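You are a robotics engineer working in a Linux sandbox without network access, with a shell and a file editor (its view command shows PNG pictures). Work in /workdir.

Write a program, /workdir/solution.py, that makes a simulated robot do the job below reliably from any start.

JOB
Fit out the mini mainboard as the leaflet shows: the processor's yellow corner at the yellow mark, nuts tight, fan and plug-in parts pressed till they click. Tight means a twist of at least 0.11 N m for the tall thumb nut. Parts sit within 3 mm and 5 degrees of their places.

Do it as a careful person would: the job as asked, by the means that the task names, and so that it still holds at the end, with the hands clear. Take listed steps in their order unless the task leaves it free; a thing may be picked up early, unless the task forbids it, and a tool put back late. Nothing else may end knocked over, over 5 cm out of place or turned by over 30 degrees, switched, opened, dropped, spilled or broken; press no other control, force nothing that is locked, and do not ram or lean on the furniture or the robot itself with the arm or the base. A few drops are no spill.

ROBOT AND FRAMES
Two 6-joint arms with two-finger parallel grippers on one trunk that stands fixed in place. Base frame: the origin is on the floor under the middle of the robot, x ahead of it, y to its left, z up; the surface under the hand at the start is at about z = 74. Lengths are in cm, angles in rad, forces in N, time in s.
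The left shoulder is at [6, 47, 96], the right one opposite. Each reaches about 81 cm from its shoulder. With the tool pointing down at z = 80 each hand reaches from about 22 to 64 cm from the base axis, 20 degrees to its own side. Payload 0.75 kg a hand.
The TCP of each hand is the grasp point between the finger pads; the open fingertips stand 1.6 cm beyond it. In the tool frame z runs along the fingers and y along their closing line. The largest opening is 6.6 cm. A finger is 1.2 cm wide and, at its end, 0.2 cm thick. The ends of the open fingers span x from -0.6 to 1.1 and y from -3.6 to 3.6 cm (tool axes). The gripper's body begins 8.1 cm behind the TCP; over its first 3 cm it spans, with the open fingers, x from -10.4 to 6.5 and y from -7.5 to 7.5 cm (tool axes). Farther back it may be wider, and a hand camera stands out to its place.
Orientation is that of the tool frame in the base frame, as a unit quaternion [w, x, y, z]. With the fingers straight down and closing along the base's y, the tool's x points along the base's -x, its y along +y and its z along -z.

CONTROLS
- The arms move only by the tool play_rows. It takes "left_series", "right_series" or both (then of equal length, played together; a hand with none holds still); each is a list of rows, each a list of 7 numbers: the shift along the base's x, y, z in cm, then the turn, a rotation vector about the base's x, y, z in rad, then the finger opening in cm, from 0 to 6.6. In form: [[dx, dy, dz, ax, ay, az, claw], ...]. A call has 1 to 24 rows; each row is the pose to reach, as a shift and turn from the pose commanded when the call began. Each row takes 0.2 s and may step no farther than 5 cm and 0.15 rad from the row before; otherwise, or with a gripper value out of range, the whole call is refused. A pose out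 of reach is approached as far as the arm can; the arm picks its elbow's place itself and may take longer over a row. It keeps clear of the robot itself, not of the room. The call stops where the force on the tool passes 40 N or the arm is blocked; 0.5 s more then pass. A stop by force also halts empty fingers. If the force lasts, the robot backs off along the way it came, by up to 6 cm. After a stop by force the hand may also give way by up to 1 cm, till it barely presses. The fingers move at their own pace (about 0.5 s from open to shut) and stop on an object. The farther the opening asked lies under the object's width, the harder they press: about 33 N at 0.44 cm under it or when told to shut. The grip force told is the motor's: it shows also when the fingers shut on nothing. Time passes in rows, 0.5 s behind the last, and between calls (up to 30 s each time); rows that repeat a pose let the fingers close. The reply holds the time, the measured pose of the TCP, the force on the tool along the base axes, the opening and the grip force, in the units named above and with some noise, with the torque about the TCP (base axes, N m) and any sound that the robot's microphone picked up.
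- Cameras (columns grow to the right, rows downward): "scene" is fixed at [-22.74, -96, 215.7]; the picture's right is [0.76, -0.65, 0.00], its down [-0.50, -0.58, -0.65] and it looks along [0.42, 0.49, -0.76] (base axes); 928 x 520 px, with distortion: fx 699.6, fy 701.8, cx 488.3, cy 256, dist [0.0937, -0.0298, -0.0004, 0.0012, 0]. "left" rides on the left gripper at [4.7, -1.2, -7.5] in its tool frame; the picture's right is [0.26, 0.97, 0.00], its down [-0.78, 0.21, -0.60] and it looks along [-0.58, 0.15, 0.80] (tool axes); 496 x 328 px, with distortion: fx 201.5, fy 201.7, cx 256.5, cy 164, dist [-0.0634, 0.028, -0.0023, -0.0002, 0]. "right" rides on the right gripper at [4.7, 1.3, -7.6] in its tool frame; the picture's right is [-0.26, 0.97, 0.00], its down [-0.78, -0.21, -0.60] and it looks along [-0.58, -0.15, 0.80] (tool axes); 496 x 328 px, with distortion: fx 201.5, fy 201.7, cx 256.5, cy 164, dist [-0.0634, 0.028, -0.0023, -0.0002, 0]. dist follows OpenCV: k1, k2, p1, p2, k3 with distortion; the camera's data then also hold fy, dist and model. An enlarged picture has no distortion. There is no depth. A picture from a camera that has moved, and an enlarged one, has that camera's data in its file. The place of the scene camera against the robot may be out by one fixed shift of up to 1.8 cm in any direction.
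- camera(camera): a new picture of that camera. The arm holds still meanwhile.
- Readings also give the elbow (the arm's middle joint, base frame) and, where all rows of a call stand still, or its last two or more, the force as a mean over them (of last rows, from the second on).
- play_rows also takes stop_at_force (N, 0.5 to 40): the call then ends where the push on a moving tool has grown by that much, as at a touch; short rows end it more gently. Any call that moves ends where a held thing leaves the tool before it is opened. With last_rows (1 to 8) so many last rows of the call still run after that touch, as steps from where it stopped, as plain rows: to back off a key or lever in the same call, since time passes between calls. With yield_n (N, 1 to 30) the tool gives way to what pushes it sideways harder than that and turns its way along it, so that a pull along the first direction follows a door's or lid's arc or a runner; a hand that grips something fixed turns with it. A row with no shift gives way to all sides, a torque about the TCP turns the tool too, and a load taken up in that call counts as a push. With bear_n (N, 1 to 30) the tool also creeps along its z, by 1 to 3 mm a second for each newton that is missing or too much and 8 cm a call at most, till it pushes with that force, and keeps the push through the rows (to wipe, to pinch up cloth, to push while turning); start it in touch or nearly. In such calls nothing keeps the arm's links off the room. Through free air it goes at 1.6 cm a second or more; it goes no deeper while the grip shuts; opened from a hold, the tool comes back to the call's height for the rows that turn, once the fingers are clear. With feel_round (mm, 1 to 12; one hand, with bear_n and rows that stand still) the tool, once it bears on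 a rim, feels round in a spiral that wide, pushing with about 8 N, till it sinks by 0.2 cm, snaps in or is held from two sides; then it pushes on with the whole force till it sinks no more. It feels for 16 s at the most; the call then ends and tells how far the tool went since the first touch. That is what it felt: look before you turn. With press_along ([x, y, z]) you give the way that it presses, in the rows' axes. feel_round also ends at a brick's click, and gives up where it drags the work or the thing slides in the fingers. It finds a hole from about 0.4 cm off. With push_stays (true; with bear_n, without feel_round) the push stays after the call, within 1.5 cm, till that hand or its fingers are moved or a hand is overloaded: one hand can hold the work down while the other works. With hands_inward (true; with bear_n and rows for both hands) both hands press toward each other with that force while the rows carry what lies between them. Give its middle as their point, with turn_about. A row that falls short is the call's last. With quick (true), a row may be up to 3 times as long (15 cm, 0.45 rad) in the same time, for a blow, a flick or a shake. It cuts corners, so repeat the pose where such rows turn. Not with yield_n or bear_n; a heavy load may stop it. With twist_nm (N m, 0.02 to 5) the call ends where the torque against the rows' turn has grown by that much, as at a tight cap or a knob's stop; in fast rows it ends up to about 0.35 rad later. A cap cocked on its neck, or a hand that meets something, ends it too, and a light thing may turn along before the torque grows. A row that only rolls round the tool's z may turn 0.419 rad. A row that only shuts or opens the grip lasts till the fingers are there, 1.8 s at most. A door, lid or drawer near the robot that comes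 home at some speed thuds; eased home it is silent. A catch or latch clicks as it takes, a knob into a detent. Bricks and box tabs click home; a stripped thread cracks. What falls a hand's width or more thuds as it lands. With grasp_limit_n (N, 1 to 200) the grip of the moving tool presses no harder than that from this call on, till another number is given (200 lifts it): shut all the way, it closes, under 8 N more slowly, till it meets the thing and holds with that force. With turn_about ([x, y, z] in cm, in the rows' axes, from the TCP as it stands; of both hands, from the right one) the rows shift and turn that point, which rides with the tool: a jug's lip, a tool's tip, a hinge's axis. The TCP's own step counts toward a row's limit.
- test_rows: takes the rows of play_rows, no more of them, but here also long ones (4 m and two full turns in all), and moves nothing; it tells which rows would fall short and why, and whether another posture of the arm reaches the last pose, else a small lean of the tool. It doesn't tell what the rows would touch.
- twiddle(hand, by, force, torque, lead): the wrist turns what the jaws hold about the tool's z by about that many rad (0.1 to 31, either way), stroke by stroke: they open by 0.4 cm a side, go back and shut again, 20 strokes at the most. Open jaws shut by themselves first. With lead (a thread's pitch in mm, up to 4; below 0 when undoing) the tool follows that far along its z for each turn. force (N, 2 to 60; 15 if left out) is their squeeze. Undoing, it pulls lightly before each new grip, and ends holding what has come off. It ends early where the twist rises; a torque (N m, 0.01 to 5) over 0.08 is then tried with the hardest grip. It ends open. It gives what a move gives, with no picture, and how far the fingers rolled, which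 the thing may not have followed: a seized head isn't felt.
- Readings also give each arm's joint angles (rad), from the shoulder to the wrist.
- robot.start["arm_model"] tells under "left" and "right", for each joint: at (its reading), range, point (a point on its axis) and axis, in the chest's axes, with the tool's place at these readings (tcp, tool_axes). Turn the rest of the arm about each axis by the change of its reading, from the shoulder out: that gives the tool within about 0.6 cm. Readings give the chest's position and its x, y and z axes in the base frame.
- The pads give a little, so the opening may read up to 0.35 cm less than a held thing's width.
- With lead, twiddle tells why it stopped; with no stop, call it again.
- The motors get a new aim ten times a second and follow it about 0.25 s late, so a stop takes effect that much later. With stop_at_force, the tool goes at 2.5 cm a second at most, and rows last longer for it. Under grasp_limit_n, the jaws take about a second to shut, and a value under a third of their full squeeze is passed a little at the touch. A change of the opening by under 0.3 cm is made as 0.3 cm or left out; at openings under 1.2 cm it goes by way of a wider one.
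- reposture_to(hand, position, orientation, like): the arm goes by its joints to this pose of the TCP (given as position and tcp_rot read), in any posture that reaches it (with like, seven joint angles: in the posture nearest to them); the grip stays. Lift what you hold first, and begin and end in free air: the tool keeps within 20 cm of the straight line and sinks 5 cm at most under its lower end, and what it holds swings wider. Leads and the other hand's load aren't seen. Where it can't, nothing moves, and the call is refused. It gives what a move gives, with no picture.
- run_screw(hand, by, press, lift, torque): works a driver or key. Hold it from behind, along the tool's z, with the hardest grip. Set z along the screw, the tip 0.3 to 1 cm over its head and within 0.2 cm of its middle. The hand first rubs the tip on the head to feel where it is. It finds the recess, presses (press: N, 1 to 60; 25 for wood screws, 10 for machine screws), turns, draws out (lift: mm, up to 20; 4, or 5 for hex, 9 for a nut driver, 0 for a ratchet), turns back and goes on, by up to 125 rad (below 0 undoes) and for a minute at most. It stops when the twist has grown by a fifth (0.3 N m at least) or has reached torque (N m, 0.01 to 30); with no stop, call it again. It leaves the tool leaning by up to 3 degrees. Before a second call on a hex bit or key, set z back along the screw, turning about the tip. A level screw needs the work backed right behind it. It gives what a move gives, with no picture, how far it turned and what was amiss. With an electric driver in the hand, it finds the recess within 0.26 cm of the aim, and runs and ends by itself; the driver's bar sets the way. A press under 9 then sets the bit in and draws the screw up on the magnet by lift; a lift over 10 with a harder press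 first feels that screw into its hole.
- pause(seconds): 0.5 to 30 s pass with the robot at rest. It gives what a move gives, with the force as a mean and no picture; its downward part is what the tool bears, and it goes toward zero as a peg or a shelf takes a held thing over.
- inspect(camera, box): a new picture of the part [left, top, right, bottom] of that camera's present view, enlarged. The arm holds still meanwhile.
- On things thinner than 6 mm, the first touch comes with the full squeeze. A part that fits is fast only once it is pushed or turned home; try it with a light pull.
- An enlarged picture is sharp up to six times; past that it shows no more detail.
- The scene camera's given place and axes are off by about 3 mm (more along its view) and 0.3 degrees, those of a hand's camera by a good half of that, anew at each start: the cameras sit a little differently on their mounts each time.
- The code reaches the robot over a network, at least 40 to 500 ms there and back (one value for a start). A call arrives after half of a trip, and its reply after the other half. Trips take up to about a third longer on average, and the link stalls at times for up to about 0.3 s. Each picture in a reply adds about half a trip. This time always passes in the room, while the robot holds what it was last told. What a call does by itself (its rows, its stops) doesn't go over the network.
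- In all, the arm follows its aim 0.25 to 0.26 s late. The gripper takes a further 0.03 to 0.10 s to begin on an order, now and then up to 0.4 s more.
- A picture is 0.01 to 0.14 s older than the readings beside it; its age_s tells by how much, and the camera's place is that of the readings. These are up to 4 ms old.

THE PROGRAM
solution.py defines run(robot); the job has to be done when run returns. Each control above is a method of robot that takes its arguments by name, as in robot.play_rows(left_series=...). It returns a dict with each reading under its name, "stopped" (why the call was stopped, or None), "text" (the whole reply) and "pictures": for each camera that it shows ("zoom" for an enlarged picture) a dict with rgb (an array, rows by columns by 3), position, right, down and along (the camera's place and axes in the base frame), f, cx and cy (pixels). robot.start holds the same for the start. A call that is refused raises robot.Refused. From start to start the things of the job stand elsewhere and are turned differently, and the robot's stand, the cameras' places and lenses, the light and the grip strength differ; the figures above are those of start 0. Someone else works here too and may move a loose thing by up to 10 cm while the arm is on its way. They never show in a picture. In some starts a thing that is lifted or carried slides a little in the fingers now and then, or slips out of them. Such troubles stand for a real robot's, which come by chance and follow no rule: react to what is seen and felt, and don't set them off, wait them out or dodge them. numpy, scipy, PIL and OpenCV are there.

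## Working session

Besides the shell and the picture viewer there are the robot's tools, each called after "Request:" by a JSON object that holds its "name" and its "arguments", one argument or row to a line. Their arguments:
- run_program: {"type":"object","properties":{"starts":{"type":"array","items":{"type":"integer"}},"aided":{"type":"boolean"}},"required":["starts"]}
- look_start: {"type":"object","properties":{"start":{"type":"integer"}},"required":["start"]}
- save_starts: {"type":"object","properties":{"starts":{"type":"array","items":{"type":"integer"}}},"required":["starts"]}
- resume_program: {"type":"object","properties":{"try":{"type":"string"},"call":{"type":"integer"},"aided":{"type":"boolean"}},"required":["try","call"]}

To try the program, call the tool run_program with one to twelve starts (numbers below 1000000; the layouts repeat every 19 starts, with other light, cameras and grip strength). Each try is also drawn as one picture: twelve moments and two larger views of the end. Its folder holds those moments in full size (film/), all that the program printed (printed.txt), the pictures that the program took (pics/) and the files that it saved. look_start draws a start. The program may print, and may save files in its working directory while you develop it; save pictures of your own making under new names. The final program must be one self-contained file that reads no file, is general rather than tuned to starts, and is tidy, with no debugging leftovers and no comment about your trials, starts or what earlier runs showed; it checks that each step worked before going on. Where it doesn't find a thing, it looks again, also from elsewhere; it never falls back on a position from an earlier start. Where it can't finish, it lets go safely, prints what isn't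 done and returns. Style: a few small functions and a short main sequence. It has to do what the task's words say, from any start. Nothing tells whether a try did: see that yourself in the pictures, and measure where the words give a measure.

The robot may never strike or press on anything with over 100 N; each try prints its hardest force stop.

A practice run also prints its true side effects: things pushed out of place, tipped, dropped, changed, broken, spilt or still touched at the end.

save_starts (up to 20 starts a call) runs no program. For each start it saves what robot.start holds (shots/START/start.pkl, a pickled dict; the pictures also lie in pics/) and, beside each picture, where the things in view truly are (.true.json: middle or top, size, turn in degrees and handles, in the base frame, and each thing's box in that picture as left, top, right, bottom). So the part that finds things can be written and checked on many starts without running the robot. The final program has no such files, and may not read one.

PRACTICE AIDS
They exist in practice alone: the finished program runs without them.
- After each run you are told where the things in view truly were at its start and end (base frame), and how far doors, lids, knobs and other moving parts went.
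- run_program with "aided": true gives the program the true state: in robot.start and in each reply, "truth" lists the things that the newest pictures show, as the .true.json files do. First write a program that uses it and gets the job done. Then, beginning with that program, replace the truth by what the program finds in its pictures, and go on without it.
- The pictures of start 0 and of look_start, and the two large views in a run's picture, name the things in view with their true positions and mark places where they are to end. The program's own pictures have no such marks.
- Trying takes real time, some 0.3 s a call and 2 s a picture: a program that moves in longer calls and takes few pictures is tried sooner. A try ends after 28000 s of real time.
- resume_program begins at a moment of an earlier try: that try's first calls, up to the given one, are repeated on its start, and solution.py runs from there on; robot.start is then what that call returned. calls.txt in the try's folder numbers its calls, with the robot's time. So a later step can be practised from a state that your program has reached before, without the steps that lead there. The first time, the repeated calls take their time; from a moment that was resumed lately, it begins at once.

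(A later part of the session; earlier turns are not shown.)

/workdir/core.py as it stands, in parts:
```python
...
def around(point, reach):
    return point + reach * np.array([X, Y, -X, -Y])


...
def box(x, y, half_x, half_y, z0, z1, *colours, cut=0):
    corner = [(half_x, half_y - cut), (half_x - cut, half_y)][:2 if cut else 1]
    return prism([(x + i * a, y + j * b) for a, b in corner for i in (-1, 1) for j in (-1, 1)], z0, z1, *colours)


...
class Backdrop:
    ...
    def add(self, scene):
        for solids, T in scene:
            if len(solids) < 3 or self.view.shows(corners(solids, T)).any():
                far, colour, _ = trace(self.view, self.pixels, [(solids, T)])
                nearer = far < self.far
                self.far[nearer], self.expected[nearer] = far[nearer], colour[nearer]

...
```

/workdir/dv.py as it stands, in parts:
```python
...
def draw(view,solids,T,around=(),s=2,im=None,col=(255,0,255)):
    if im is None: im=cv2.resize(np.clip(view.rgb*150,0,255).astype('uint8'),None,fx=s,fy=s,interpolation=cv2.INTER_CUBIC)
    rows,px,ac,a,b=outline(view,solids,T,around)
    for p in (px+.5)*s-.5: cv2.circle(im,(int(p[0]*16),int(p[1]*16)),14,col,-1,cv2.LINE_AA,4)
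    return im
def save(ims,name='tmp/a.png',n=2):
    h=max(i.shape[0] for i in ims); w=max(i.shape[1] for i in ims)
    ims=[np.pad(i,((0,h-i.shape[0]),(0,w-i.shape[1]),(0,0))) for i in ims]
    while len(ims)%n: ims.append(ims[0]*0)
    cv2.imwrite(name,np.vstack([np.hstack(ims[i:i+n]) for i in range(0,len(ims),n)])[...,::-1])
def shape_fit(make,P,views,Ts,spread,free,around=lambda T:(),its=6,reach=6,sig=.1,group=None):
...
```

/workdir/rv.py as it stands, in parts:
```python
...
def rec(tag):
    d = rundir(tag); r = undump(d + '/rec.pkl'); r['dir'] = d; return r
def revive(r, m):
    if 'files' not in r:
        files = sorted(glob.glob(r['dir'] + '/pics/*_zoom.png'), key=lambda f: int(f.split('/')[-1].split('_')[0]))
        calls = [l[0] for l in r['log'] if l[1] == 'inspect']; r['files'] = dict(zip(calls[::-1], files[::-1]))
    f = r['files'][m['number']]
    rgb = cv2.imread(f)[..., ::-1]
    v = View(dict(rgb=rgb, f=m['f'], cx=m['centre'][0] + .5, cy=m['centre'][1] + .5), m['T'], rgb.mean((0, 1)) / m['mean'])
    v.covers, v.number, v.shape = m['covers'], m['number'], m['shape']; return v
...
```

```bash
cd /workdir; cat src/9b* src/9c*; cat devrun.py devkit.py
```

```text
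def sight_board(world, seer, point, covers):
    """A wide view of a place on the board, the board's pose in it and the share of its edges found."""
    view = seer.look(around(point, 8))
    view.covers += covers
    return view, *register(world, seer, [view])


def check_board(world, hand, point):
    """Corrects the working hand's idea of the board. Gives the view."""
    covers = [(hidden(hand.held.solids, .15), hand.pose @ hand.held.T)] if hand.held else []
    view, board, share = sight_board(world, hand, point, covers)
    if share < .5:
        world.board_lost = True
        raise Setback("the board isn't where it was")
    world.board = board
    return view


def close_views(world, hand, solids, seat):
    """Close views of a part, held or on its seat, from both hands. They are set by the board, in the working hand's frame."""
    wide, watcher, views = check_board(world, hand, apply(world.board, seat[:3, 3])), world.other(hand), []
    load, gripper = wide.covers[1:], [(finger_shape(hand.width, .1, None), hand.pose), (GRIPPER, hand.pose)]
    frame = corners(hidden(solids, .4), world.board @ seat)
    frame = np.vstack([frame, *(corners(*cover) for cover in load)])
    for seer, covers in (hand, []), (watcher, gripper):
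        board, share = world.board, 1
        if seer is watcher:
            wide, board, share = sight_board(world, watcher, frame.mean(0), load + covers)
        if share > .5:
            close = seer.look(apply(board @ inv(world.board), frame))
            close.covers += covers + load
            board, _ = register(world, seer, [wide, close], board)
            world.board = board if seer is hand else world.board
            close.T, close.covers = world.board @ inv(board) @ close.T, close.covers[:1 + len(covers)]
            views.append(close)
    return views


def misplacement(solids, seat, T):
    """How far a part stands aside of its seat, and how high its highest corner stands over its place there."""
    d = corners(solids, inv(seat) @ T) - corners(solids)
    return np.linalg.norm((inv(seat) @ T)[:2, 3]), d[:, 2].max()


def inspect(world, hand, step, height, tolerance):
    """Measures how high a part stands over its seat. One that isn't on its seat counts as loose again."""
    views, seat = close_views(world, hand, step.solids, step.T), world.board @ step.T
    T = shifted(seat, Z * height)
    T, share = fit(step.solids, T, np.array([.1, .1, .15, .03, .03, .02]), views, [(BENCH[0], world.board), *world.scene(step)], 5)
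    aside, lift = misplacement(step.solids, seat, T)
    if share < .45 or aside > .17 or lift > tolerance or step.kind == 'processor' and yellowness(views, T) < .1:
        world.mounted.remove(step)
        world.loose.append(Thing(step.kind, T))
        raise Setback(f"the {step.kind} doesn't sit on its seat")
    return (inv(seat) @ T)[2, 3]


def peck(hand, goal, part):
    """Lines the held part up over its goal, by the joints that swing it sideways, and dips it with the others."""
    T, still = goal @ inv(hand.held.T), [0, 3, 5]
    out = spin(Z, hand.bearing(T[:3, 3] - WRIST * T[:3, 2])) @ X
    across, reach = np.cross(Z, out), np.abs(corners(hand.held.solids)[:, :2]).max() * .6 * (part.fold < 24)
    start, end = hand.joints(shifted(T, Z * (part.rim + .45) - out * .1)), hand.joints(shifted(T, Z * part.rim))
    start[still] = end[still]
    above, bias = hand.true(start), np.zeros(2)
    hand.settle(above, .15)
    for again in range(8):
        end[still] = hand.q[still]
        landing = hand.true(end) @ hand.held.T
        miss = np.array([across @ (landing - goal)[:3, 3], offset(goal, landing)[5]])
        if np.hypot(*miss * (1, reach)) < .035:
            break
        bias -= .4 * miss * bool(again)
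        aim = goal @ pose(turn=Z * bias[1]) @ inv(goal) @ shifted(above, across * bias[0])
        hand.play([hand.joints(shifted(aim, (across + Z) * back)) for back in (.6, .6, .48, .36, .24, .12, 0)])
    start[still] = end[still] = hand.q[still]
    hand.play(list(np.linspace(start, end + (end - start) * (part.rim - part.inside + .2) / .45, 5)[1:]))
    return (hand.pose @ hand.held.T - goal)[:3, 3]


def sunk_in(world, hand, seat, part):
    """Takes a part that seems to have entered farther in, and tells whether it truly is in."""
    if part.free:
        hand.wanted = hand.q
        hand.go(shifted(world.board @ seat @ inv(hand.held.T), Z * part.free), .3)
        return (hand.pose @ hand.held.T - world.board @ seat)[2, 3] < (part.free + part.inside) / 2
    hand.push(-Z * (14 if part.clicks else 5))
    hand.push(-Z * 2)
    fit_held(world, hand, close_views(world, hand, hand.held.solids, seat))
    return misplacement(hand.held.solids, world.board @ seat, hand.pose @ hand.held.T)[1] < part.inside + .03


def insert(world, hand, step, place):
    """Feels the held part into its seat and lets it go there."""
    part, thing = PARTS[step.kind], hand.held
    seat = step.T @ min(turns(part.fold), key=lambda twin: angle(world.board @ step.T @ twin, place))
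    approach(world, hand, shifted(world.board @ seat @ inv(thing.T), Z * (part.rim + 6)))
    check_board(world, hand, place[:3, 3])
    hand.heard = False
    for attempt in range(15):
        if attempt % 3 == 0:
            hand.go(shifted(world.board @ seat @ inv(thing.T), Z * (part.rim + 1.1)), 1)
            fit_held(world, hand, close_views(world, hand, thing.solids, seat))
            bias = np.zeros(3)
        miss = peck(hand, shifted(world.board @ seat, bias + CHANCE.normal(size=3) * (1, 1, 0) * min(.01 * attempt, .05)), part)
        if miss[2] < part.inside and sunk_in(world, hand, seat, part):
            let_go(hand)
            world.mounted.append(step)
            step.clicked = hand.heard
            return inspect(world, hand, step, part.rest / 2, part.rest + .07)
        bias -= np.clip(miss, -.1, .1) * (.4, .4, 0)
    raise Setback(f"the {step.kind} didn't go in")


def click_in(world, step):
    """Presses on a part with the fingertips, harder and harder, till it clicks."""
    hand, tool = best_press(world, step)
    approach(world, hand, shifted(world.board @ step.T @ tool, Z * 2.5))
    hand.grip(0)
    check_board(world, hand, apply(world.board, step.T[:3, 3]))
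    T = world.board @ step.T @ tool
    hand.settle(shifted(T, Z * (PARTS[step.kind].rest + .5)), .08)
    hand.heard = False
    hand.go(T, .25)
    for force in (10, 17, 22, 26, 30, 33):
        if not hand.heard:
            hand.push(-Z * force)
    hand.push(0 * Z)
    hand.go(shifted(T, Z * 3.5))
    hand.grip(4)
    if inspect(world, hand, step, 0, PARTS[step.kind].rest + .07) > (.1 if hand.heard else .05):
        raise Setback(f"the {step.kind} didn't click")


def stroke(hand, poses):
    """Grips the nut, turns it through the poses, lets go and turns back."""
    path = list(hand.joints(poses))
    if np.linalg.norm(hand.pose[:3, 3] - poses[0, :3, 3]) > .2:
        hand.settle(poses[0], .13)
    hand.grip(0)
    if not 1.6 < hand.width < 2.15:
        raise Setback("the nut wasn't gripped")
    hand.play(path[1:])
    hand.grip(NUT_OPENING)
    hand.play(path[-2::-1])


def tighten(world, step):
    """Screws a nut down with the hardest grip, and on till the fingers have slid round it for a turn."""
    hand, tools = best_stroke(world, step)
    sweep, due = (len(tools) - 1) * 2 * np.pi / 48, np.inf
    approach(world, hand, shifted(world.board @ step.T @ tools[0], Z * 3.5))
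    for _ in range(9):
        hand.grip(NUT_OPENING)
        hand.go(shifted(world.board @ step.T @ tools[0], Z * 3))
        height = inspect(world, hand, step, .2, 1)
        if due <= 0 and height < .06:
            return
        due = max(height, 0) / PITCH * 2 * np.pi + 7
        hand.settle(shifted(world.board @ step.T @ tools[0], Z * (height + 1.4)), .15)
        for _ in range(int(np.ceil(min(due, 15) / sweep))):
            stroke(hand, shifted(world.board @ step.T @ tools, Z * max(height - sweep * PITCH / 4 / np.pi, 0)))
            due, height = due - sweep, height - sweep * PITCH / 2 / np.pi
    raise Setback("the nut didn't go down")
def steps(board):
    """The leaflet's steps: each part with its seat on the board. The studs farthest from the robot come first."""
    studs = sorted(STUDS, key=lambda stud: -apply(board, np.r_[stud, 0])[0])
    seats = [('processor', SOCKET, 1.5), ('heat sink', (2.6, -6.2), 1.5), ('drive', (-3.6, -6.2), 1.5),
             ('radio', (-7.2, 1.2), 1.5), *(('spacer', stud, 1.36) for stud in studs), ('cooler', SOCKET, 2.1),
             *(('nut', stud, 2.72) for stud in studs), ('fan', SOCKET, 4.89), *(('memory', (x, .8), 1.5) for x in SLOTS)]
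    return [Thing(kind, pose((*at, height))) for kind, at, height in seats]


def fit_part(world, step):
    """Brings a part to its seat, by way of stops on the bench if need be, and makes it fast."""
    for _ in range(5):
        if step in world.mounted:
            break
        hand = next((hand for hand in world.hands if hand.held), None)
        if world.thing_lost and not hand:
            survey(world)
        hand = hand or fetch(world, step)
        at_seat, place = Route(world, step).put(hand)
        insert(world, hand, step, place) if at_seat else lay_down(world, hand, place)
    if step not in world.mounted:
        raise Setback(f"the {step.kind} didn't get to its seat")
    if step.kind == 'nut':
        tighten(world, step)
    elif PARTS[step.kind].clicks and not step.clicked:
        click_in(world, step)


def withdraw(world):
    """Frees the fingers of all but a part that they carry, and takes both hands home."""
    for hand in world.hands:
        hand.push(0 * Z)
        if hand.held and abs(hand.width - hand.held.width) > .3:
            hand.held, world.thing_lost = None, True
        if not hand.held:
            hand.grip(min(hand.width + PLAY, OPEN))
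    for hand in world.hands:
        park(world, hand)
        hand.swing(hand.home)


def persist(world, task, *arguments):
    """Tries a task again after each setback, from a clean state. Tells whether it got done."""
    for world.setbacks in range(8):
        try:
            if world.setbacks:
                withdraw(world)
            if world.board_lost:
                relocate(world)
            task(world, *arguments)
            return True
        except (Setback, world.hands[0].robot.Refused) as setback:
            print('Trying again, because', setback)
    return False


def relocate(world):
    """Finds the board anew with a free hand."""
    hand = next(hand for hand in world.hands if not hand.held)
    parts = [Solid(apply(T, s.corners), s.colour, s.sides) for solids, T in world.parts(np.eye(4)) for s in solids]
    world.board, world.board_lost = locate_board(hand, parts), False
    hand.swing(hand.home)


def prepare(world):
    world.board = calibrate(world.hands)
    world.due = steps(world.board)


def finish(world):
    """Puts down whatever is still held, and takes the hands away."""
    for hand in world.hands:
        if hand.held:
            lay_down(world, hand, Route(world, world.due[0]).put(hand, seat=False)[1])
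        park(world, hand)


def run(robot):
    world = World(robot)
    if not persist(world, prepare):
        return print("Nothing is done: the board wasn't found.")
    while world.due and persist(world, fit_part, world.due[0]):
        world.due.pop(0)
    persist(world, finish)
    print('Not done: ' + ', '.join(step.kind for step in world.due) if world.due else 'The board is fitted out.')
import traceback as _tb
RESUME = None
STOP_AFTER = None
class D: robot = None; fits = []; plays = []; depth = 0; file = None; world = None; notes = []
def log(*a):
    if D.file is None: D.file = open('log.txt', 'w')
    t = next((l[3].get('time') for l in D.robot.log[::-1] if l[3].get('time') is not None), 0) if D.robot else 0
    print(f'[{D.robot.n} {t:.0f}s]', ' ' * D.depth + ' '.join(map(str, a)), file=D.file, flush=True)
def brief(o):
    if isinstance(o, Thing): return o.kind
    if isinstance(o, Hand): return o.side
    if isinstance(o, (World, Part, View, Route)): return ''
    if isinstance(o, np.ndarray):
        if o.shape == (4, 4): return f'<{o[0,3]:.2f} {o[1,3]:.2f} {o[2,3]:.2f} y{np.degrees(np.arctan2(o[1,0],o[0,0])):.0f} t{np.degrees(np.arccos(min(abs(o[2,2]),1))):.0f}>'
        return str(o.round(3).tolist()) if o.size < 8 else f'arr{o.shape}'
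    if isinstance(o, (tuple, list)): return '(' + ' '.join(filter(None, map(brief, o))) + ')' if len(o) < 7 else ''
    if isinstance(o, (float, np.floating)): return f'{o:.3f}'
    if isinstance(o, Solid): return ''
    return str(o)
def _wrap(name, owner=None, entry=False):
    f = getattr(owner, name) if owner else globals()[name]
    def g(*a, **k):
        args = ' '.join(filter(None, map(brief, a)))
        if entry: log(name, args); D.depth += 1
        try: r = f(*a, **k)
        except Exception as e:
            if not getattr(e, 'told', 0): log('!!', name, type(e).__name__, e); e.told = 1
            raise
        finally: D.depth -= entry
        if not entry: log(name, args, '->', brief(r))
        elif r is not None: log(' =', name, brief(r))
        return r
    setattr(owner, name, g) if owner else globals().__setitem__(name, g)
for _n in 'calibrate survey hover fetch lay_down insert click_in tighten withdraw relocate review inspect finish sunk_in'.split(): _wrap(_n, entry=True)
for _n in 'fit_mount locate_board peck misplacement yellowness best_press let_go travel'.split(): _wrap(_n)
for _n in 'settle',: _wrap(_n, Hand)
for _n in 'put',: _wrap(_n, Route)
_fit, _snap, _play, _push, _grip, _stroke, _persist, _run, _stock = fit, Hand.snap, Hand.play, Hand.push, Hand.grip, stroke, persist, run, take_stock
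def _meta(v): return dict(number=v.number, T=v.T.copy(), covers=list(v.covers), f=v.f, centre=v.centre, mean=v.rgb.mean((0, 1)), shape=getattr(v, 'shape', None))
def fit(solids, start, spread, views, scene=(), rounds=4):
    T, share = _fit(solids, start, spread, views, scene, rounds)
    f = _sys._getframe(1); names = []
    while f: names.append(f.f_code.co_name); f = f.f_back
    names = [n for n in names if n not in ('g', '<listcomp>', '<genexpr>')]
    if 'take_stock' not in names and 'board_in' not in names and 'find' not in names:
        kind = next((k for k, s in SHAPES.items() if s is solids), '?')
        D.fits.append(dict(n=D.robot.n, who=names[:3], kind=kind, solids=solids, start=start, spread=spread, views=[_meta(v) for v in views], scene=list(scene), rounds=rounds, T=T, share=share))
        d = offset(start, T); move = middle(solids, T) - middle(solids, start) if solids else d[:3]
        log(f'fit#{len(D.fits)-1}', names[0], kind, [v.number for v in views], f'share {share:.2f} moved', move.round(2).tolist(), np.degrees(d[3:]).round(1).tolist())
    return T, share
def _snap2(s, *a):
    v = _snap(s, *a); v.number = D.robot.n; return v
def _play2(s, path):
    q0, trim = s.q, s.trim; _play(s, path)
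    D.plays.append(dict(n=D.robot.n, side=s.side, q0=q0, path=np.array(path[-6:]), trim=trim, aim=inverse(s.side, s.aim), q=s.q, held=s.held and s.held.kind, who=_sys._getframe(1).f_code.co_name))
def _force(s): return np.round(s.reply.get(s.side + '_mean force', s.reply[s.side + '_force']), 1).tolist()
def _push2(s, force):
    T = s.pose; _push(s, force); log('push', brief(force), 'moved', (s.pose - T)[:3, 3].round(2).tolist(), 'read', _force(s), 'HEARD' * s.heard)
def _grip2(s, opening):
    new = opening != s.opening; _grip(s, opening)
    if new and not D.quiet: log('grip', s.side, round(opening, 2), '->', s.width, s.reply[s.side + '_grasp_force'])
D.quiet = False
def stroke(hand, poses):
    n = len(D.robot.log); D.quiet = True
    try: _stroke(hand, poses)
    finally:
        D.quiet = False; s = hand.side
        log('stroke', len(poses), [(l[3][s + '_width'], l[3][s + '_torque'][2], l[3][s + '_position'][2]) for l in D.robot.log[n:]], 'end miss', (hand.pose - poses[0])[:3, 3].round(2).tolist())
def take_stock(world, views):
    _stock(world, views); log('stock', ' '.join(f'{t.kind}{brief(t.T)}' for t in world.loose))
def persist(world, task, *a):
    D.world = world; dump(world, f'ck{D.robot.n}.pkl'); log('======', task.__name__, *map(brief, a), 'cpu', round(_time.process_time()), _time.strftime('%H:%M:%S'))
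    if STOP_AFTER and a and a[0].kind == STOP_AFTER: return False
    return _persist(world, task, *a)
Hand.snap, Hand.play, Hand.push, Hand.grip = _snap2, _play2, _push2, _grip2
def _call_hook(name, r):
    e = extra(r) if name != 'inspect' else ''
    if 'heard' in e or r.get('stopped'): log('**', e)
def run(robot):
    global World, prepare
    D.robot = robot = Proxy(robot); robot.hook = _call_hook
    try:
        if RESUME:
            import glob
            robot.n = int(_re.search(r'ck(\d+)', RESUME)[1]); world = undump(RESUME, robot)
            while world.due and persist(world, fit_part, world.due[0]): world.due.pop(0)
            persist(world, finish); print('due', [s.kind for s in world.due])
        else: _run(robot)
    except Exception:
        log(_tb.format_exc()[-1500:]); print(_tb.format_exc()[-200:])
    finally:
        log('END cpu', round(_time.process_time())); dump(dict(fits=D.fits, plays=D.plays, log=robot.log, world=D.world), 'rec.pkl')
import pickle as _pk, sys as _sys, time as _time, os as _os, re as _re
np.set_printoptions(suppress=True, linewidth=200, precision=2)
NAMES = {'green mainboard': 'board', 'processor': 'processor', 'low cooler': 'cooler', 'orange spacer': 'spacer', 'tall thumb nut': 'nut',
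         'red memory module': 'memory', 'small fan': 'fan', 'blue drive': 'drive', 'gold heat sink': 'heat sink', 'purple radio module': 'radio', 'memory rest': 'memory rack'}
class Proxy:
    def __init__(s, robot, n=0):
        s.r, s.n, s.start, s.Refused, s.truth, s.log = robot, n, robot.start, robot.Refused, robot.start.get('truth'), []
    def __getattr__(s, name):
        f = getattr(s.r, name)
        def call(**kw):
            r = f(**kw); s.n += 1
            if r.get('truth'): s.truth = r['truth']
            s.log.append((s.n, name, kw, {k: v for k, v in r.items() if k != 'pictures'}))
            if 'hook' in s.__dict__: s.hook(name, r)
            return r
        return call
def extra(reply):
    return ' | '.join(l for l in reply['text'].split('\n') if not _re.match(r'(left_|right_|chest |time)', l) and l.strip())[:400]
def true_pose(t):
    return pose([*t['centre'][:2], t['foot_top_z'][0]], Z * np.radians(t['yaw']))
def truth_of(robot, kind):
    return [t for t in robot.truth if NAMES.get(t['name']) == kind]
def draw(view, solids, T, around=(), s=1, im=None, col=(255, 0, 255)):
    if im is None: im = cv2.resize(np.clip(view.rgb * 150, 0, 255).astype('uint8'), None, fx=s, fy=s, interpolation=cv2.INTER_CUBIC)
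    rows, px, ac, a, b = outline(view, solids, T, around)
    for p in (px + .5) * s - .5: cv2.circle(im, (int(p[0] * 16), int(p[1] * 16)), 10, col, -1, cv2.LINE_AA, 4)
    return im
def save(ims, name='tmp/a.png', n=3):
    h = max(i.shape[0] for i in ims); w = max(i.shape[1] for i in ims)
    ims = [np.pad(i, ((0, h - i.shape[0]), (0, w - i.shape[1]), (0, 0))) for i in ims]
    while len(ims) % n: ims.append(ims[0] * 0)
    cv2.imwrite(name, np.vstack([np.hstack(ims[i:i + n]) for i in range(0, len(ims), n)])[..., ::-1])
def raw(view): return np.clip(view.rgb * 150, 0, 255).astype('uint8')
class _P(_pk.Pickler):
    def persistent_id(s, o):
        if isinstance(o, Proxy): return 'robot'
        if isinstance(o, type) and globals().get(o.__name__) is o and o.__module__ == Proxy.__module__: return o.__name__
class _U(_pk.Unpickler):
    robot = None
    def persistent_load(s, i): return s.robot if i == 'robot' else globals()[i]
def dump(o, name):
    with open(name, 'wb') as f: _P(f).dump(o)
def undump(name, robot=None):
    u = _U(open(name, 'rb')); u.robot = robot; return u.load()
```

```bash
cd /workdir; cat t40.py t41.py t37.py rv.py
```

```text
exec(open('sv.py').read())
import sys, time
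for n in map(int, sys.argv[1:]):
    w=undump(f'tmp/world{n}.pkl'); w.setbacks=0; t0=time.time(); out=[]
    for h in w.hands: h.q=h.wanted=h.joints(h.home)
    for step in steps(w.board):
        s=step.kind[:3]+':'; things=[t for t in w.loose if t.kind==step.kind]
        if not things: out.append(s+'MISSING'); w.mounted.append(step); continue
        try:
            for leg in range(4):
                r=Route(w,step); things=[t for t in w.loose if t.kind==step.kind]; thing=min(things,key=lambda t:r.take(t)[0]); c,h,G,width=r.take(thing)
                if np.isinf(c): s+='NOGRASP'; w.loose.remove(thing); break
                cr=crowding(Relief(w.scene(thing)),(thing.T@G)[None],width+PLAY)[0]
                s+=f' {h.side[0].upper()}{np.degrees(tilt(thing.T@G)):.0f}'+(f'(c{cr:.1f})' if cr>.25 else '')
                w.loose.remove(thing); h.held=thing; thing.T=inv(G); h.width=width
                at,place=Route(w,step).put(h); h.held=None; thing.T=place; cr=crowding(Relief(w.scene()),(place@G)[None],width+PLAY)[0]
                s+=f'>{np.degrees(tilt(place@G)):.0f}'+(f'(c{cr:.1f})' if cr>.25 else '')
                if at: break
                s+='^' if step.kind=='nut' and place[2,2]>.9 else '_'; w.loose.append(thing)
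            w.mounted.append(step)
            if step.kind=='nut': h,tools=best_stroke(w,step); s+=f' [{h.side[0].upper()}{np.degrees(tilt(tools[0])):.0f} {(len(tools)-1)*.131:.1f}]'
            elif PARTS[step.kind].clicks: h,G=best_press(w,step); s+=f' [{h.side[0].upper()}{np.degrees(tilt(G)):.0f}]'
        except Setback as e: s+=f' !!{e}'
        out.append(s)
    print(n,w.board[:2,3].round(),round(time.time()-t0),'s',' '.join(out),flush=True)
exec(open('sv.py').read())
import sys
ims=[]
for a in sys.argv[1:]:
    n,kind=a.split(':'); w=undump(f'tmp/world{n}.pkl'); w.setbacks=0
    for h in w.hands: h.q=h.wanted=h.joints(h.home)
    for step in steps(w.board):
        if step.kind==kind: break
        w.mounted.append(step); w.loose.remove([t for t in w.loose if t.kind==step.kind][0])
    r=Route(w,step); print(a,'spots',len(r.places),'after_grasp',r.after_grasp.min(1))
    for t in w.loose:
        if t.kind!=kind: continue
        relief=Relief(w.scene(t)); tools=(t.T@r.twins[:,None]@np.concatenate([p for p,_ in r.grasps])).reshape(-1,4,4); tools=tools[(tilt(tools)<1.2)&(np.abs(tools[:,2,1])<.4)]
        pts,m=gripper_points(r.grasps[0][1]+PLAY); print('  ',middle(t.solids,t.T),'yaw',round(np.degrees(np.arctan2(t.T[1,0],t.T[0,0]))),'dist',[round(np.linalg.norm((t.T[:3,3]-s)[:2])) for s in SHOULDERS.values()],round(r.take(t)[0],2))
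        if np.isinf(r.take(t)[0]):
            d=relief.depth(tools,pts,0)
            for h in w.hands:
                q=h.joints(tools); o=np.argsort(q[:,1]+q[:,2]*-1)[:0]; 
                print('    ',h.side,[(round(np.degrees(tilt(tools[k]))),round(d[k],1),q[k].round(2).tolist()) for k in np.argsort(np.maximum(d,0)+3*np.maximum(q[:,1]-1.15,0)+3*np.maximum(.35-q[:,2],0))[:2]])
    hands,board,views,truth=load(int(n)); ims.append(ortho(views[:-16]))
save(ims,'tmp/a.png',2)
exec(open('sv.py').read())
import sys, time
KINDS=['processor','heat sink','drive','radio']+['spacer']*4+['cooler']+['nut']*4+['fan']+['memory']*2
def travel(*a): pass
_find=find; LOG=[]
def find(b,kind,*a):
    T,sh=_find(b,kind,*a); LOG.append((kind,T,sh)); return T,sh
for n in map(int, sys.argv[1:]):
    hands, board, views, truth = load(n); t0=time.time(); LOG.clear()
    w=World.__new__(World); w.hands=hands; w.board=board; w.fixed=[]; w.loose=[]; w.mounted=[]; w.due=[Thing(k,None) for k in KINDS]
    per=(len(views)-16)//2; reg=[]
    for k,h in enumerate(hands):
        h.sign=np.sign(SHOULDERS[h.side][1]); h.home=upright([27, 38 * h.sign, 102], 0, .2); h.held=None
        for j in range(per//4):
            new=views[k*per+4*j:][:4]; h.q=new[0].q; B,sh=register(w,h,new); reg.append(f'{sh*100:.0f}')
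            if sh>.6:
                right=board@inv(B)
                for v in new: v.T=right@v.T; v.covers=[(s,right@T) for s,T in v.covers]
    views=views[:2*per]; furnish(w,views); take_stock(w,views); out=[]
    for kind,P,sh in LOG:
        S=SHAPES[kind]
        if P is None: out.append(f'{kind} NONE'); continue
        tr = [t for t in truth if NAMES.get(t['name']) == kind]; e = ''
        if tr:
            t = min(tr, key=lambda t: np.linalg.norm(t['centre'] - middle(S, P))); d = np.linalg.norm(t['centre'] - middle(S, P))
            fold = {'fan': 90, 'processor': 90, 'cooler': 90, 'heat sink': 90}.get(kind, 180); a = 0 if kind in ('spacer', 'nut') else (np.degrees(offset(true_pose(t), P)[5]) + fold / 2) % fold - fold / 2
            e = f' !!{d:.1f}/{a:.0f}' if d > 1 or abs(a) > 5 else ''
            if kind=='spacer' and P[2,2]<.9: e+=' LYING'
        out.append(f'{kind[:3]} {sh * 100:.0f}{e}')
    print(n, round(time.time() - t0), 'min', round(min(l[2] for l in LOG),2), ', '.join(o for o in out if '!' in o or 'NONE' in o or 'LY' in o or int(o.split()[1])<60), flush=True)
    dump(w, f'tmp/world{n}.pkl')
exec(open('/workdir/core.py').read()); exec(open('/workdir/devkit.py').read())
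import glob, json, sys
def rundir(tag): return glob.glob(f'/workdir/runs/*{tag}')[-1] if '/' not in tag else tag
def rec(tag):
    d = rundir(tag); r = undump(d + '/rec.pkl'); r['dir'] = d; return r
def revive(r, m):
    if 'files' not in r:
        files = sorted(glob.glob(r['dir'] + '/pics/*_zoom.png'), key=lambda f: int(f.split('/')[-1].split('_')[0]))
        calls = [l[0] for l in r['log'] if l[1] == 'inspect']; r['files'] = dict(zip(calls[::-1], files[::-1]))
    f = r['files'][m['number']]
    rgb = cv2.imread(f)[..., ::-1]
    v = View(dict(rgb=rgb, f=m['f'], cx=m['centre'][0] + .5, cy=m['centre'][1] + .5), m['T'], rgb.mean((0, 1)) / m['mean'])
    v.covers, v.number, v.shape = m['covers'], m['number'], m['shape']; return v
def show(r, ks, name='tmp/a.png', s=1.5, n=2, T=None):
    ims = []
    for k in ks:
        f = r['fits'][k]
        for m in f['views']:
            v = revive(r, m); im = draw(v, f['solids'] or v.shape, f['T'] if T is None else T, f['scene'], s)
            cv2.putText(im, f"#{k} {f['who'][0]} {f['kind']} {m['number']} {f['share']:.2f}", (5, 18), 0, .6, (255, 255, 0), 2); ims.append(im)
    save(ims, name, min(n, len(ims)))
exec('def free_mask' + open('/workdir/sv.py').read().split('def free_mask')[1])
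def survey_views(r): return [revive(r, m) for m in [f for f in r['fits'] if f['who'][0] == 'furnish'][1]['views']]
if __name__ == '__main__' and len(sys.argv) > 2 and sys.argv[0].endswith('rv.py'):
    show(rec(sys.argv[1]), map(int, sys.argv[2:]))
```

```bash
cd /workdir; cat dv.py | sed -n 1,80p; cat sv.py; grep -h "radio" runs/049_start61/log.txt | grep "fit#" | cut -c1-120 | head -30
```

```text
from vis import *
import pickle
def campose(p):
    R=np.array([p['right'],p['down'],p['along']]).T; u,_,vt=np.linalg.svd(R)
    return pose(p['position'],u@vt)
def white_of(rgb):
    a=rgb.reshape(-1,3).astype(float); s=(a.max(1)-a.min(1))/(a.max(1)+1); m=(s<.2)&(a.max(1)>90)&(a.max(1)<200)
    return np.median(a[m],0) if m.sum()>500 else np.array([150.,155,150])
def mkview(p,white=None): return View(p,campose(p),white_of(p['rgb']) if white is None else white)
def draw(view,solids,T,around=(),s=2,im=None,col=(255,0,255)):
    if im is None: im=cv2.resize(np.clip(view.rgb*150,0,255).astype('uint8'),None,fx=s,fy=s,interpolation=cv2.INTER_CUBIC)
    rows,px,ac,a,b=outline(view,solids,T,around)
    for p in (px+.5)*s-.5: cv2.circle(im,(int(p[0]*16),int(p[1]*16)),14,col,-1,cv2.LINE_AA,4)
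    return im
def save(ims,name='tmp/a.png',n=2):
    h=max(i.shape[0] for i in ims); w=max(i.shape[1] for i in ims)
    ims=[np.pad(i,((0,h-i.shape[0]),(0,w-i.shape[1]),(0,0))) for i in ims]
    while len(ims)%n: ims.append(ims[0]*0)
    cv2.imwrite(name,np.vstack([np.hstack(ims[i:i+n]) for i in range(0,len(ims),n)])[...,::-1])
def shape_fit(make,P,views,Ts,spread,free,around=lambda T:(),its=6,reach=6,sig=.1,group=None):
    "joint fit of shape parameters and per-view poses"
    P=dict(P); P0=dict(P)
    for it in range(its):
        nf=len(free); N=nf+6*len(views); G=group or list(range(len(views)))
        if group is None: S=make(P); D=[make({**P,k:P[k]+1e-3}) for k in free]
        blocks=[]
        for i,(v,T) in enumerate(zip(views,Ts)):
            if group: S=make(P,i); D=[make({**P,k:P[k]+1e-3},i) for k in free]
            rows,px,ac,a,b=outline(v,S,T,around(T)); i=G[i]
            if len(rows)<10: continue
            sc,sl=edge_scores(v,px,ac,a,b,reach); place,worth=peaks(sc,sl,reach)
            J=np.zeros((len(rows),N)); J[:,nf+6*i:nf+6*i+6]=motion(v,T,rows[:,:3],ac)*spread
            k,e0,e1=rows[:,6:9].astype(int).T; off=np.cumsum([0]+[len(s.corners) for s in S])[k]
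            for j,d in enumerate(D):
                C=np.vstack([s.corners for s in d]); p=C[off+e0]+rows[:,9:]*(C[off+e1]-C[off+e0])
                J[:,j]=((v.project(apply(T,p))-px)*ac).sum(1)*1e3*sig
            blocks.append((J,place,worth))
        J,place,worth=map(np.vstack,zip(*blocks)); move=np.zeros(N); st=np.r_[[(P[k]-P0[k])/sig for k in free],np.zeros(N-nf)]
        for tol in np.array([4,3,2,1.5,1])*(1 if it<its-2 else .5):
            miss=place-(J@move)[:,None]; w=worth/(1+(miss/tol)**2)**2; best=np.arange(len(J)),w.argmax(1); w,miss=w[best],miss[best]
            H=J.T@(J*w[:,None])+np.eye(N); move+=np.linalg.solve(H,J.T@(w*miss)-move-st)
        for j,k in enumerate(free): P[k]+=move[j]*sig
        Ts=[nudged(T,move[nf+6*i:nf+6*i+6]*spread) for i,T in zip(G,Ts)]
    sd=np.sqrt(np.diag(np.linalg.inv(H)))[:nf]*sig
    print('inl',np.mean(abs(miss)<1).round(2),' '.join(f'{k}={P[k]:.3f}'+('?' if s>.02 else '') for k,s in zip(free,sd)))
    return P,Ts
def colours_of(views,S,Ts,around=lambda T:()):
    acc={}
    for v,T in zip(views,Ts):
        g=np.stack(np.meshgrid(np.arange(4,v.size[0]-4,3),np.arange(4,v.size[1]-4,3)),-1).reshape(-1,2).astype(float)
        far,c,n=trace(v,g,[(S,T),*around(T),*v.covers]); ok=np.isfinite(c[:,0]); seen=v.rgb[g[:,1].astype(int),g[:,0].astype(int)]
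        for k in np.unique(c[ok].round(2),axis=0):
            m=ok&(abs(c.round(2)-k).max(1)<1e-6)
            if m.sum()>10: acc.setdefault(tuple(map(float,k)),[]).append(np.median(seen[m],0))
    for k,v in acc.items(): print(k,len(v),np.median(v,0).round(2),np.std(v,0).round(2))
exec(open('/workdir/core.py').read()); exec(open('/workdir/devkit.py').read())
import glob
def load(n):
    hands, board, shots, truth = undump(glob.glob(f'/workdir/runs/04[4567]_start{n}/survey.pkl')[0])
    H = {h.side: h for h in hands}; views = []
    for s in shots:
        h = H[s['side']]; T = h.true(s['q']); v = View(s['picture'], T @ h.mount, h.white)
        v.covers = [(finger_shape(s['width'], .1, None), T)]; v.q = s['q']; v.side = s['side']; views.append(v)
    return hands, board, views, truth
def free_mask(v):
    m = np.ones(v.rgb.shape[:2], np.uint8)
    for S, T in v.covers:
        for s in S:
            p = apply(T, s.corners); c = apply(inv(v.T), p)
            cv2.fillConvexPoly(m, cv2.convexHull(np.clip(v.project(p), -3000, 3000).astype(np.int32)), 0)
    return m
def ortho(views, z=74, s=6, x=(18, 84), y=(-62, 62)):
    gx, gy = np.meshgrid(np.arange(x[1], x[0], -1 / s), np.arange(y[1], y[0], -1 / s), indexing='ij'); P = np.stack([gx, gy, gx * 0 + z], -1)
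    out = np.zeros(P.shape, np.float32); best = np.zeros(P.shape[:2])
    for v in views:
        px = v.project(P).astype(np.float32); ok = v.inside(px, 2) & (apply(inv(v.T), P)[..., 2] > 1)
        ok &= cv2.remap(free_mask(v), px, None, cv2.INTER_NEAREST) > 0
        d = P - v.T[:3, 3]; w = ok * v.f * (-unit(d)[..., 2]) ** 2 / np.linalg.norm(d, axis=-1)
        out = np.where((w > best)[..., None], v.colours(px), out); best = np.maximum(best, w)
    return np.clip(out * 150, 0, 255).astype('uint8')
def crop(v, p, r, size=400):
    c = v.project(np.array(p, float)); s = r * v.f / np.linalg.norm(p - v.T[:3, 3])
    M = np.array([[2 * s / size, 0, c[0] - s], [0, 2 * s / size, c[1] - s]])
    return cv2.warpAffine(raw(v), M, (size, size), flags=cv2.INTER_CUBIC | cv2.WARP_INVERSE_MAP)
def seeing(views, p, margin=15):
    p = np.array(p, float); out = []
    for v in views:
        px = v.project(p)
        if v.inside(px, margin) and apply(inv(v.T), p)[2] > 1 and (margin < 0 or free_mask(v)[int(px[1]), int(px[0])]): out.append((-v.f / np.linalg.norm(p - v.T[:3, 3]), len(out), v))
    return [o[2] for o in sorted(out)]
[465 554s]    fit#143 review radio [465] share 0.94 moved [-0.13, 0.08, -0.12] [0.0, 0.1, 0.3]
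[466 554s]    fit#144 identify radio [465, 466] share 0.85 moved [0.01, -0.02, -0.01] [0.1, 0.2, -0.0]
[470 559s]  fit#145 fetch radio [466, 470] share 0.66 moved [0.03, -0.03, -0.04] [0.2, 0.1, -0.1]
[482 578s]  fit#151 fit_held radio [480, 482] share 0.55 moved [-0.0, -0.11, 0.13] [-0.4, -0.8, 0.1]
[494 591s]   fit#156 fit_held radio [492, 494] share 0.48 moved [-0.0, -0.05, 0.1] [-0.4, 2.3, -0.2]
[516 618s]  fit#161 fit_held radio [514, 516] share 0.54 moved [-0.01, 0.0, 0.0] [-0.3, 0.7, 0.1]
[533 641s]   fit#166 fit_held radio [531, 533] share 0.39 moved [0.01, 0.0, -0.01] [-0.2, -0.5, -0.1]
[540 648s]   fit#171 inspect radio [538, 540] share 0.80 moved [0.03, 0.02, 0.13] [-0.1, -0.0, -0.3]
```

```bash
cd /workdir; python3 rv.py 049_start61 145 161 171
```

```text
(no output)
```

View /workdir/tmp/a.png

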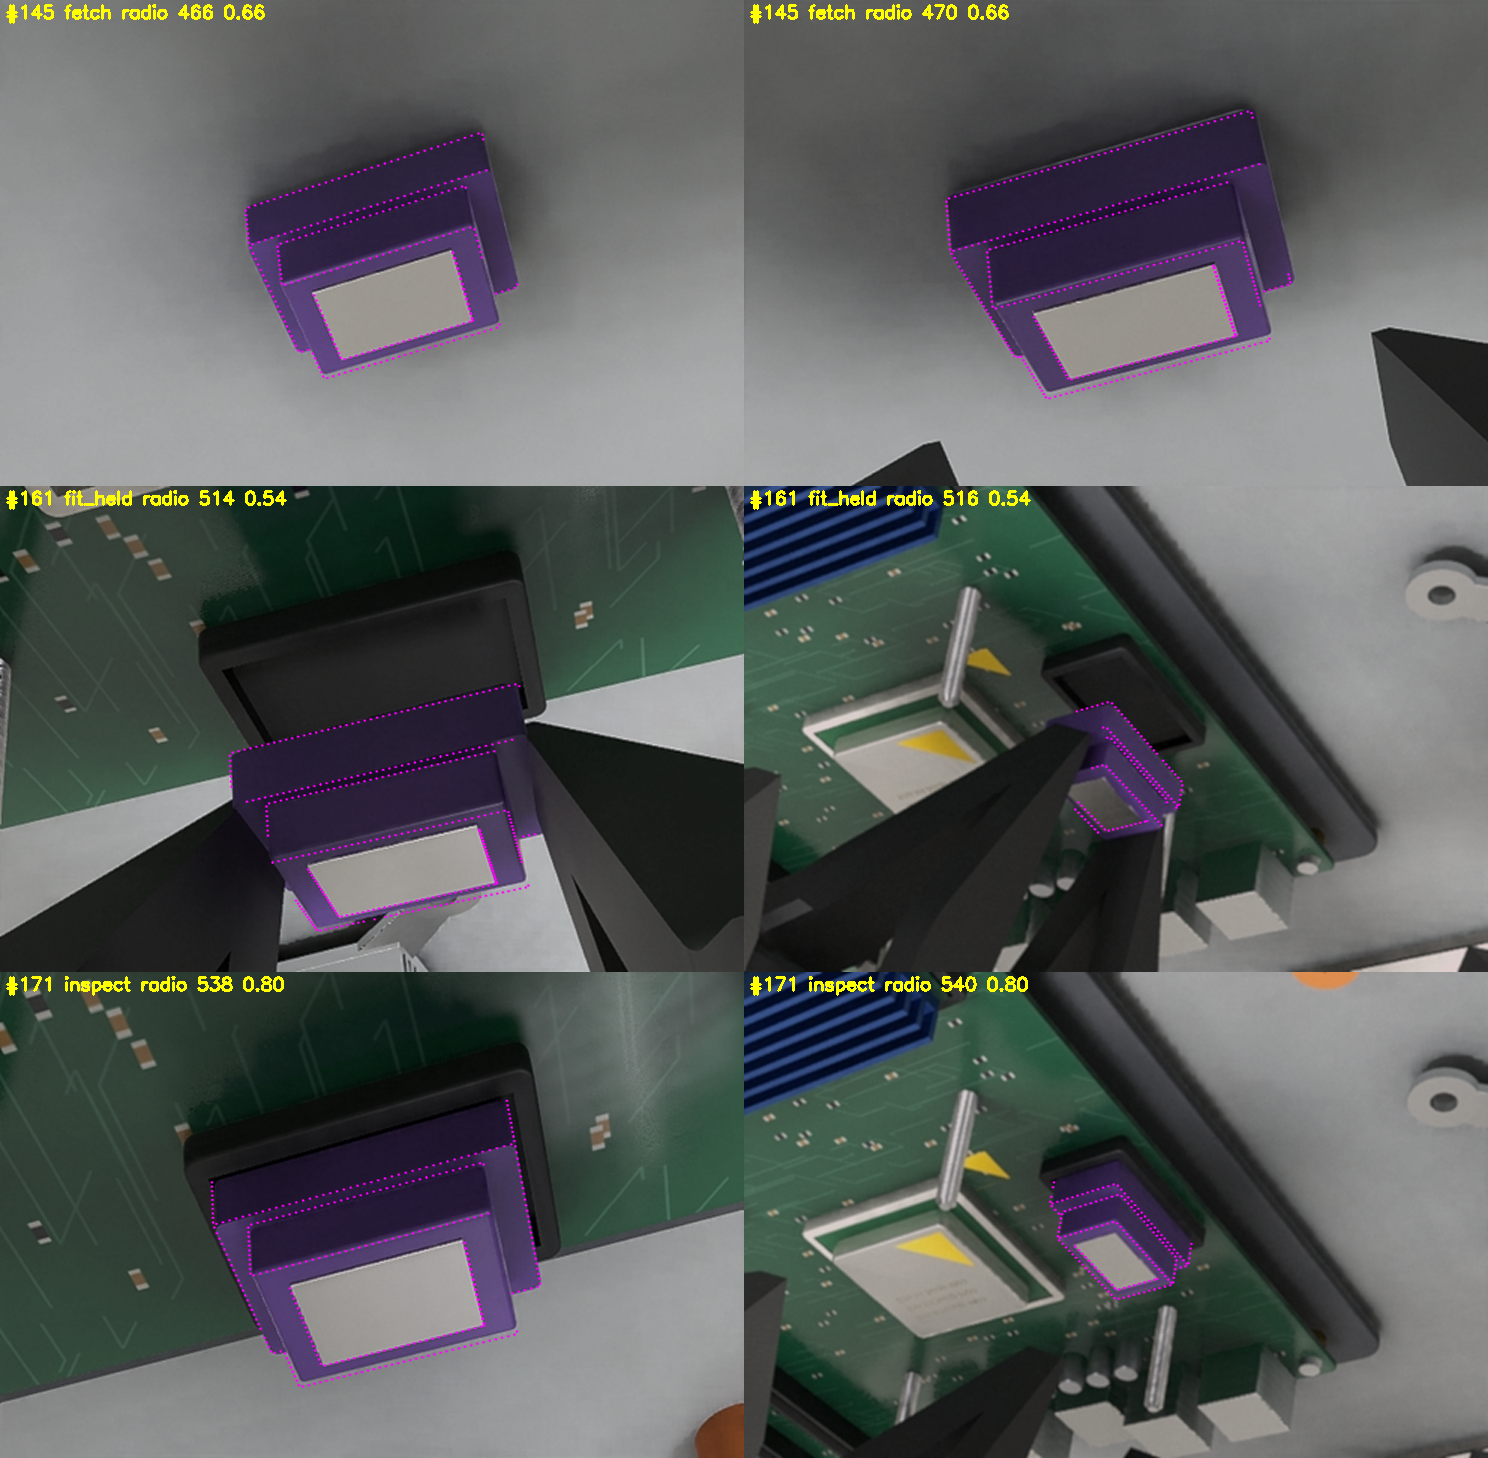

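```bash
cd /workdir; cat > sf.py <<'E'
exec(open('/workdir/rv.py').read().split("if __name__")[0])
exec('def shape_fit'+open('/workdir/dv.py').read().split('def shape_fit')[1].replace("around(T)","around(i,T)").replace("around=lambda T:()","around=lambda i,T:()").split('def colours_of')[0])
def gather(tags,kind,who=('fetch','identify','fit_held','inspect'),least=.5,most=30):
    views,Ts,sc=[],[],[]; seen=set()
    for tag in tags:
        r=rec(tag)
        for f in r['fits']:
            if f['kind']==kind and f['who'][0] in who and f['share']>least:
                for m in f['views']:
                    if (tag,m['number']) in seen or m['f']/np.linalg.norm(m['T'][:3,3]-f['T'][:3,3])<25: continue
                    seen.add((tag,m['number'])); views.append(revive(r,m)); Ts.append(f['T']); sc.append(f['scene'])
    k=np.random.default_rng(0).permutation(len(views))[:most]
    return [views[i] for i in k],[Ts[i] for i in k],[sc[i] for i in k]
E
cat > t60.py <<'E'
exec(open('sf.py').read())
views,Ts,sc=gather(['049_start61','049_start57'],'radio',least=.45)
def make(P): return [box(0,0,P['a'],P['b'],0,P['h1'],(.66,.5,.9),(.38,.29,.52)),box(0,0,P['c'],P['d'],P['h1'],P['h2'],(.66,.5,.9),(.38,.29,.52)),box(0,0,P['e'],P['f'],P['h2'],P['h3'],(1.28,)*3)]
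P=dict(a=.8,b=1.4,h1=.6,c=.68,d=1.1,h2=1.25,e=.5,f=.8,h3=1.27)
print(len(views))
P,Ts=shape_fit(make,P,views,Ts,np.array([.1,.1,.1,.02,.02,.02]),['a','h1','c','d','h2','e','f','h3'],lambda i,T:sc[i],its=8,reach=8)
save([draw(v,make(P),T,s) for v,T,s in list(zip(views,Ts,sc))[:6]],'tmp/a.png',3)
E
python3 t60.py
```

```text
30
inl 0.8 a=0.801 h1=0.621 c=0.671 d=1.084 h2=1.200 e=0.493 f=0.794 h3=1.254
```

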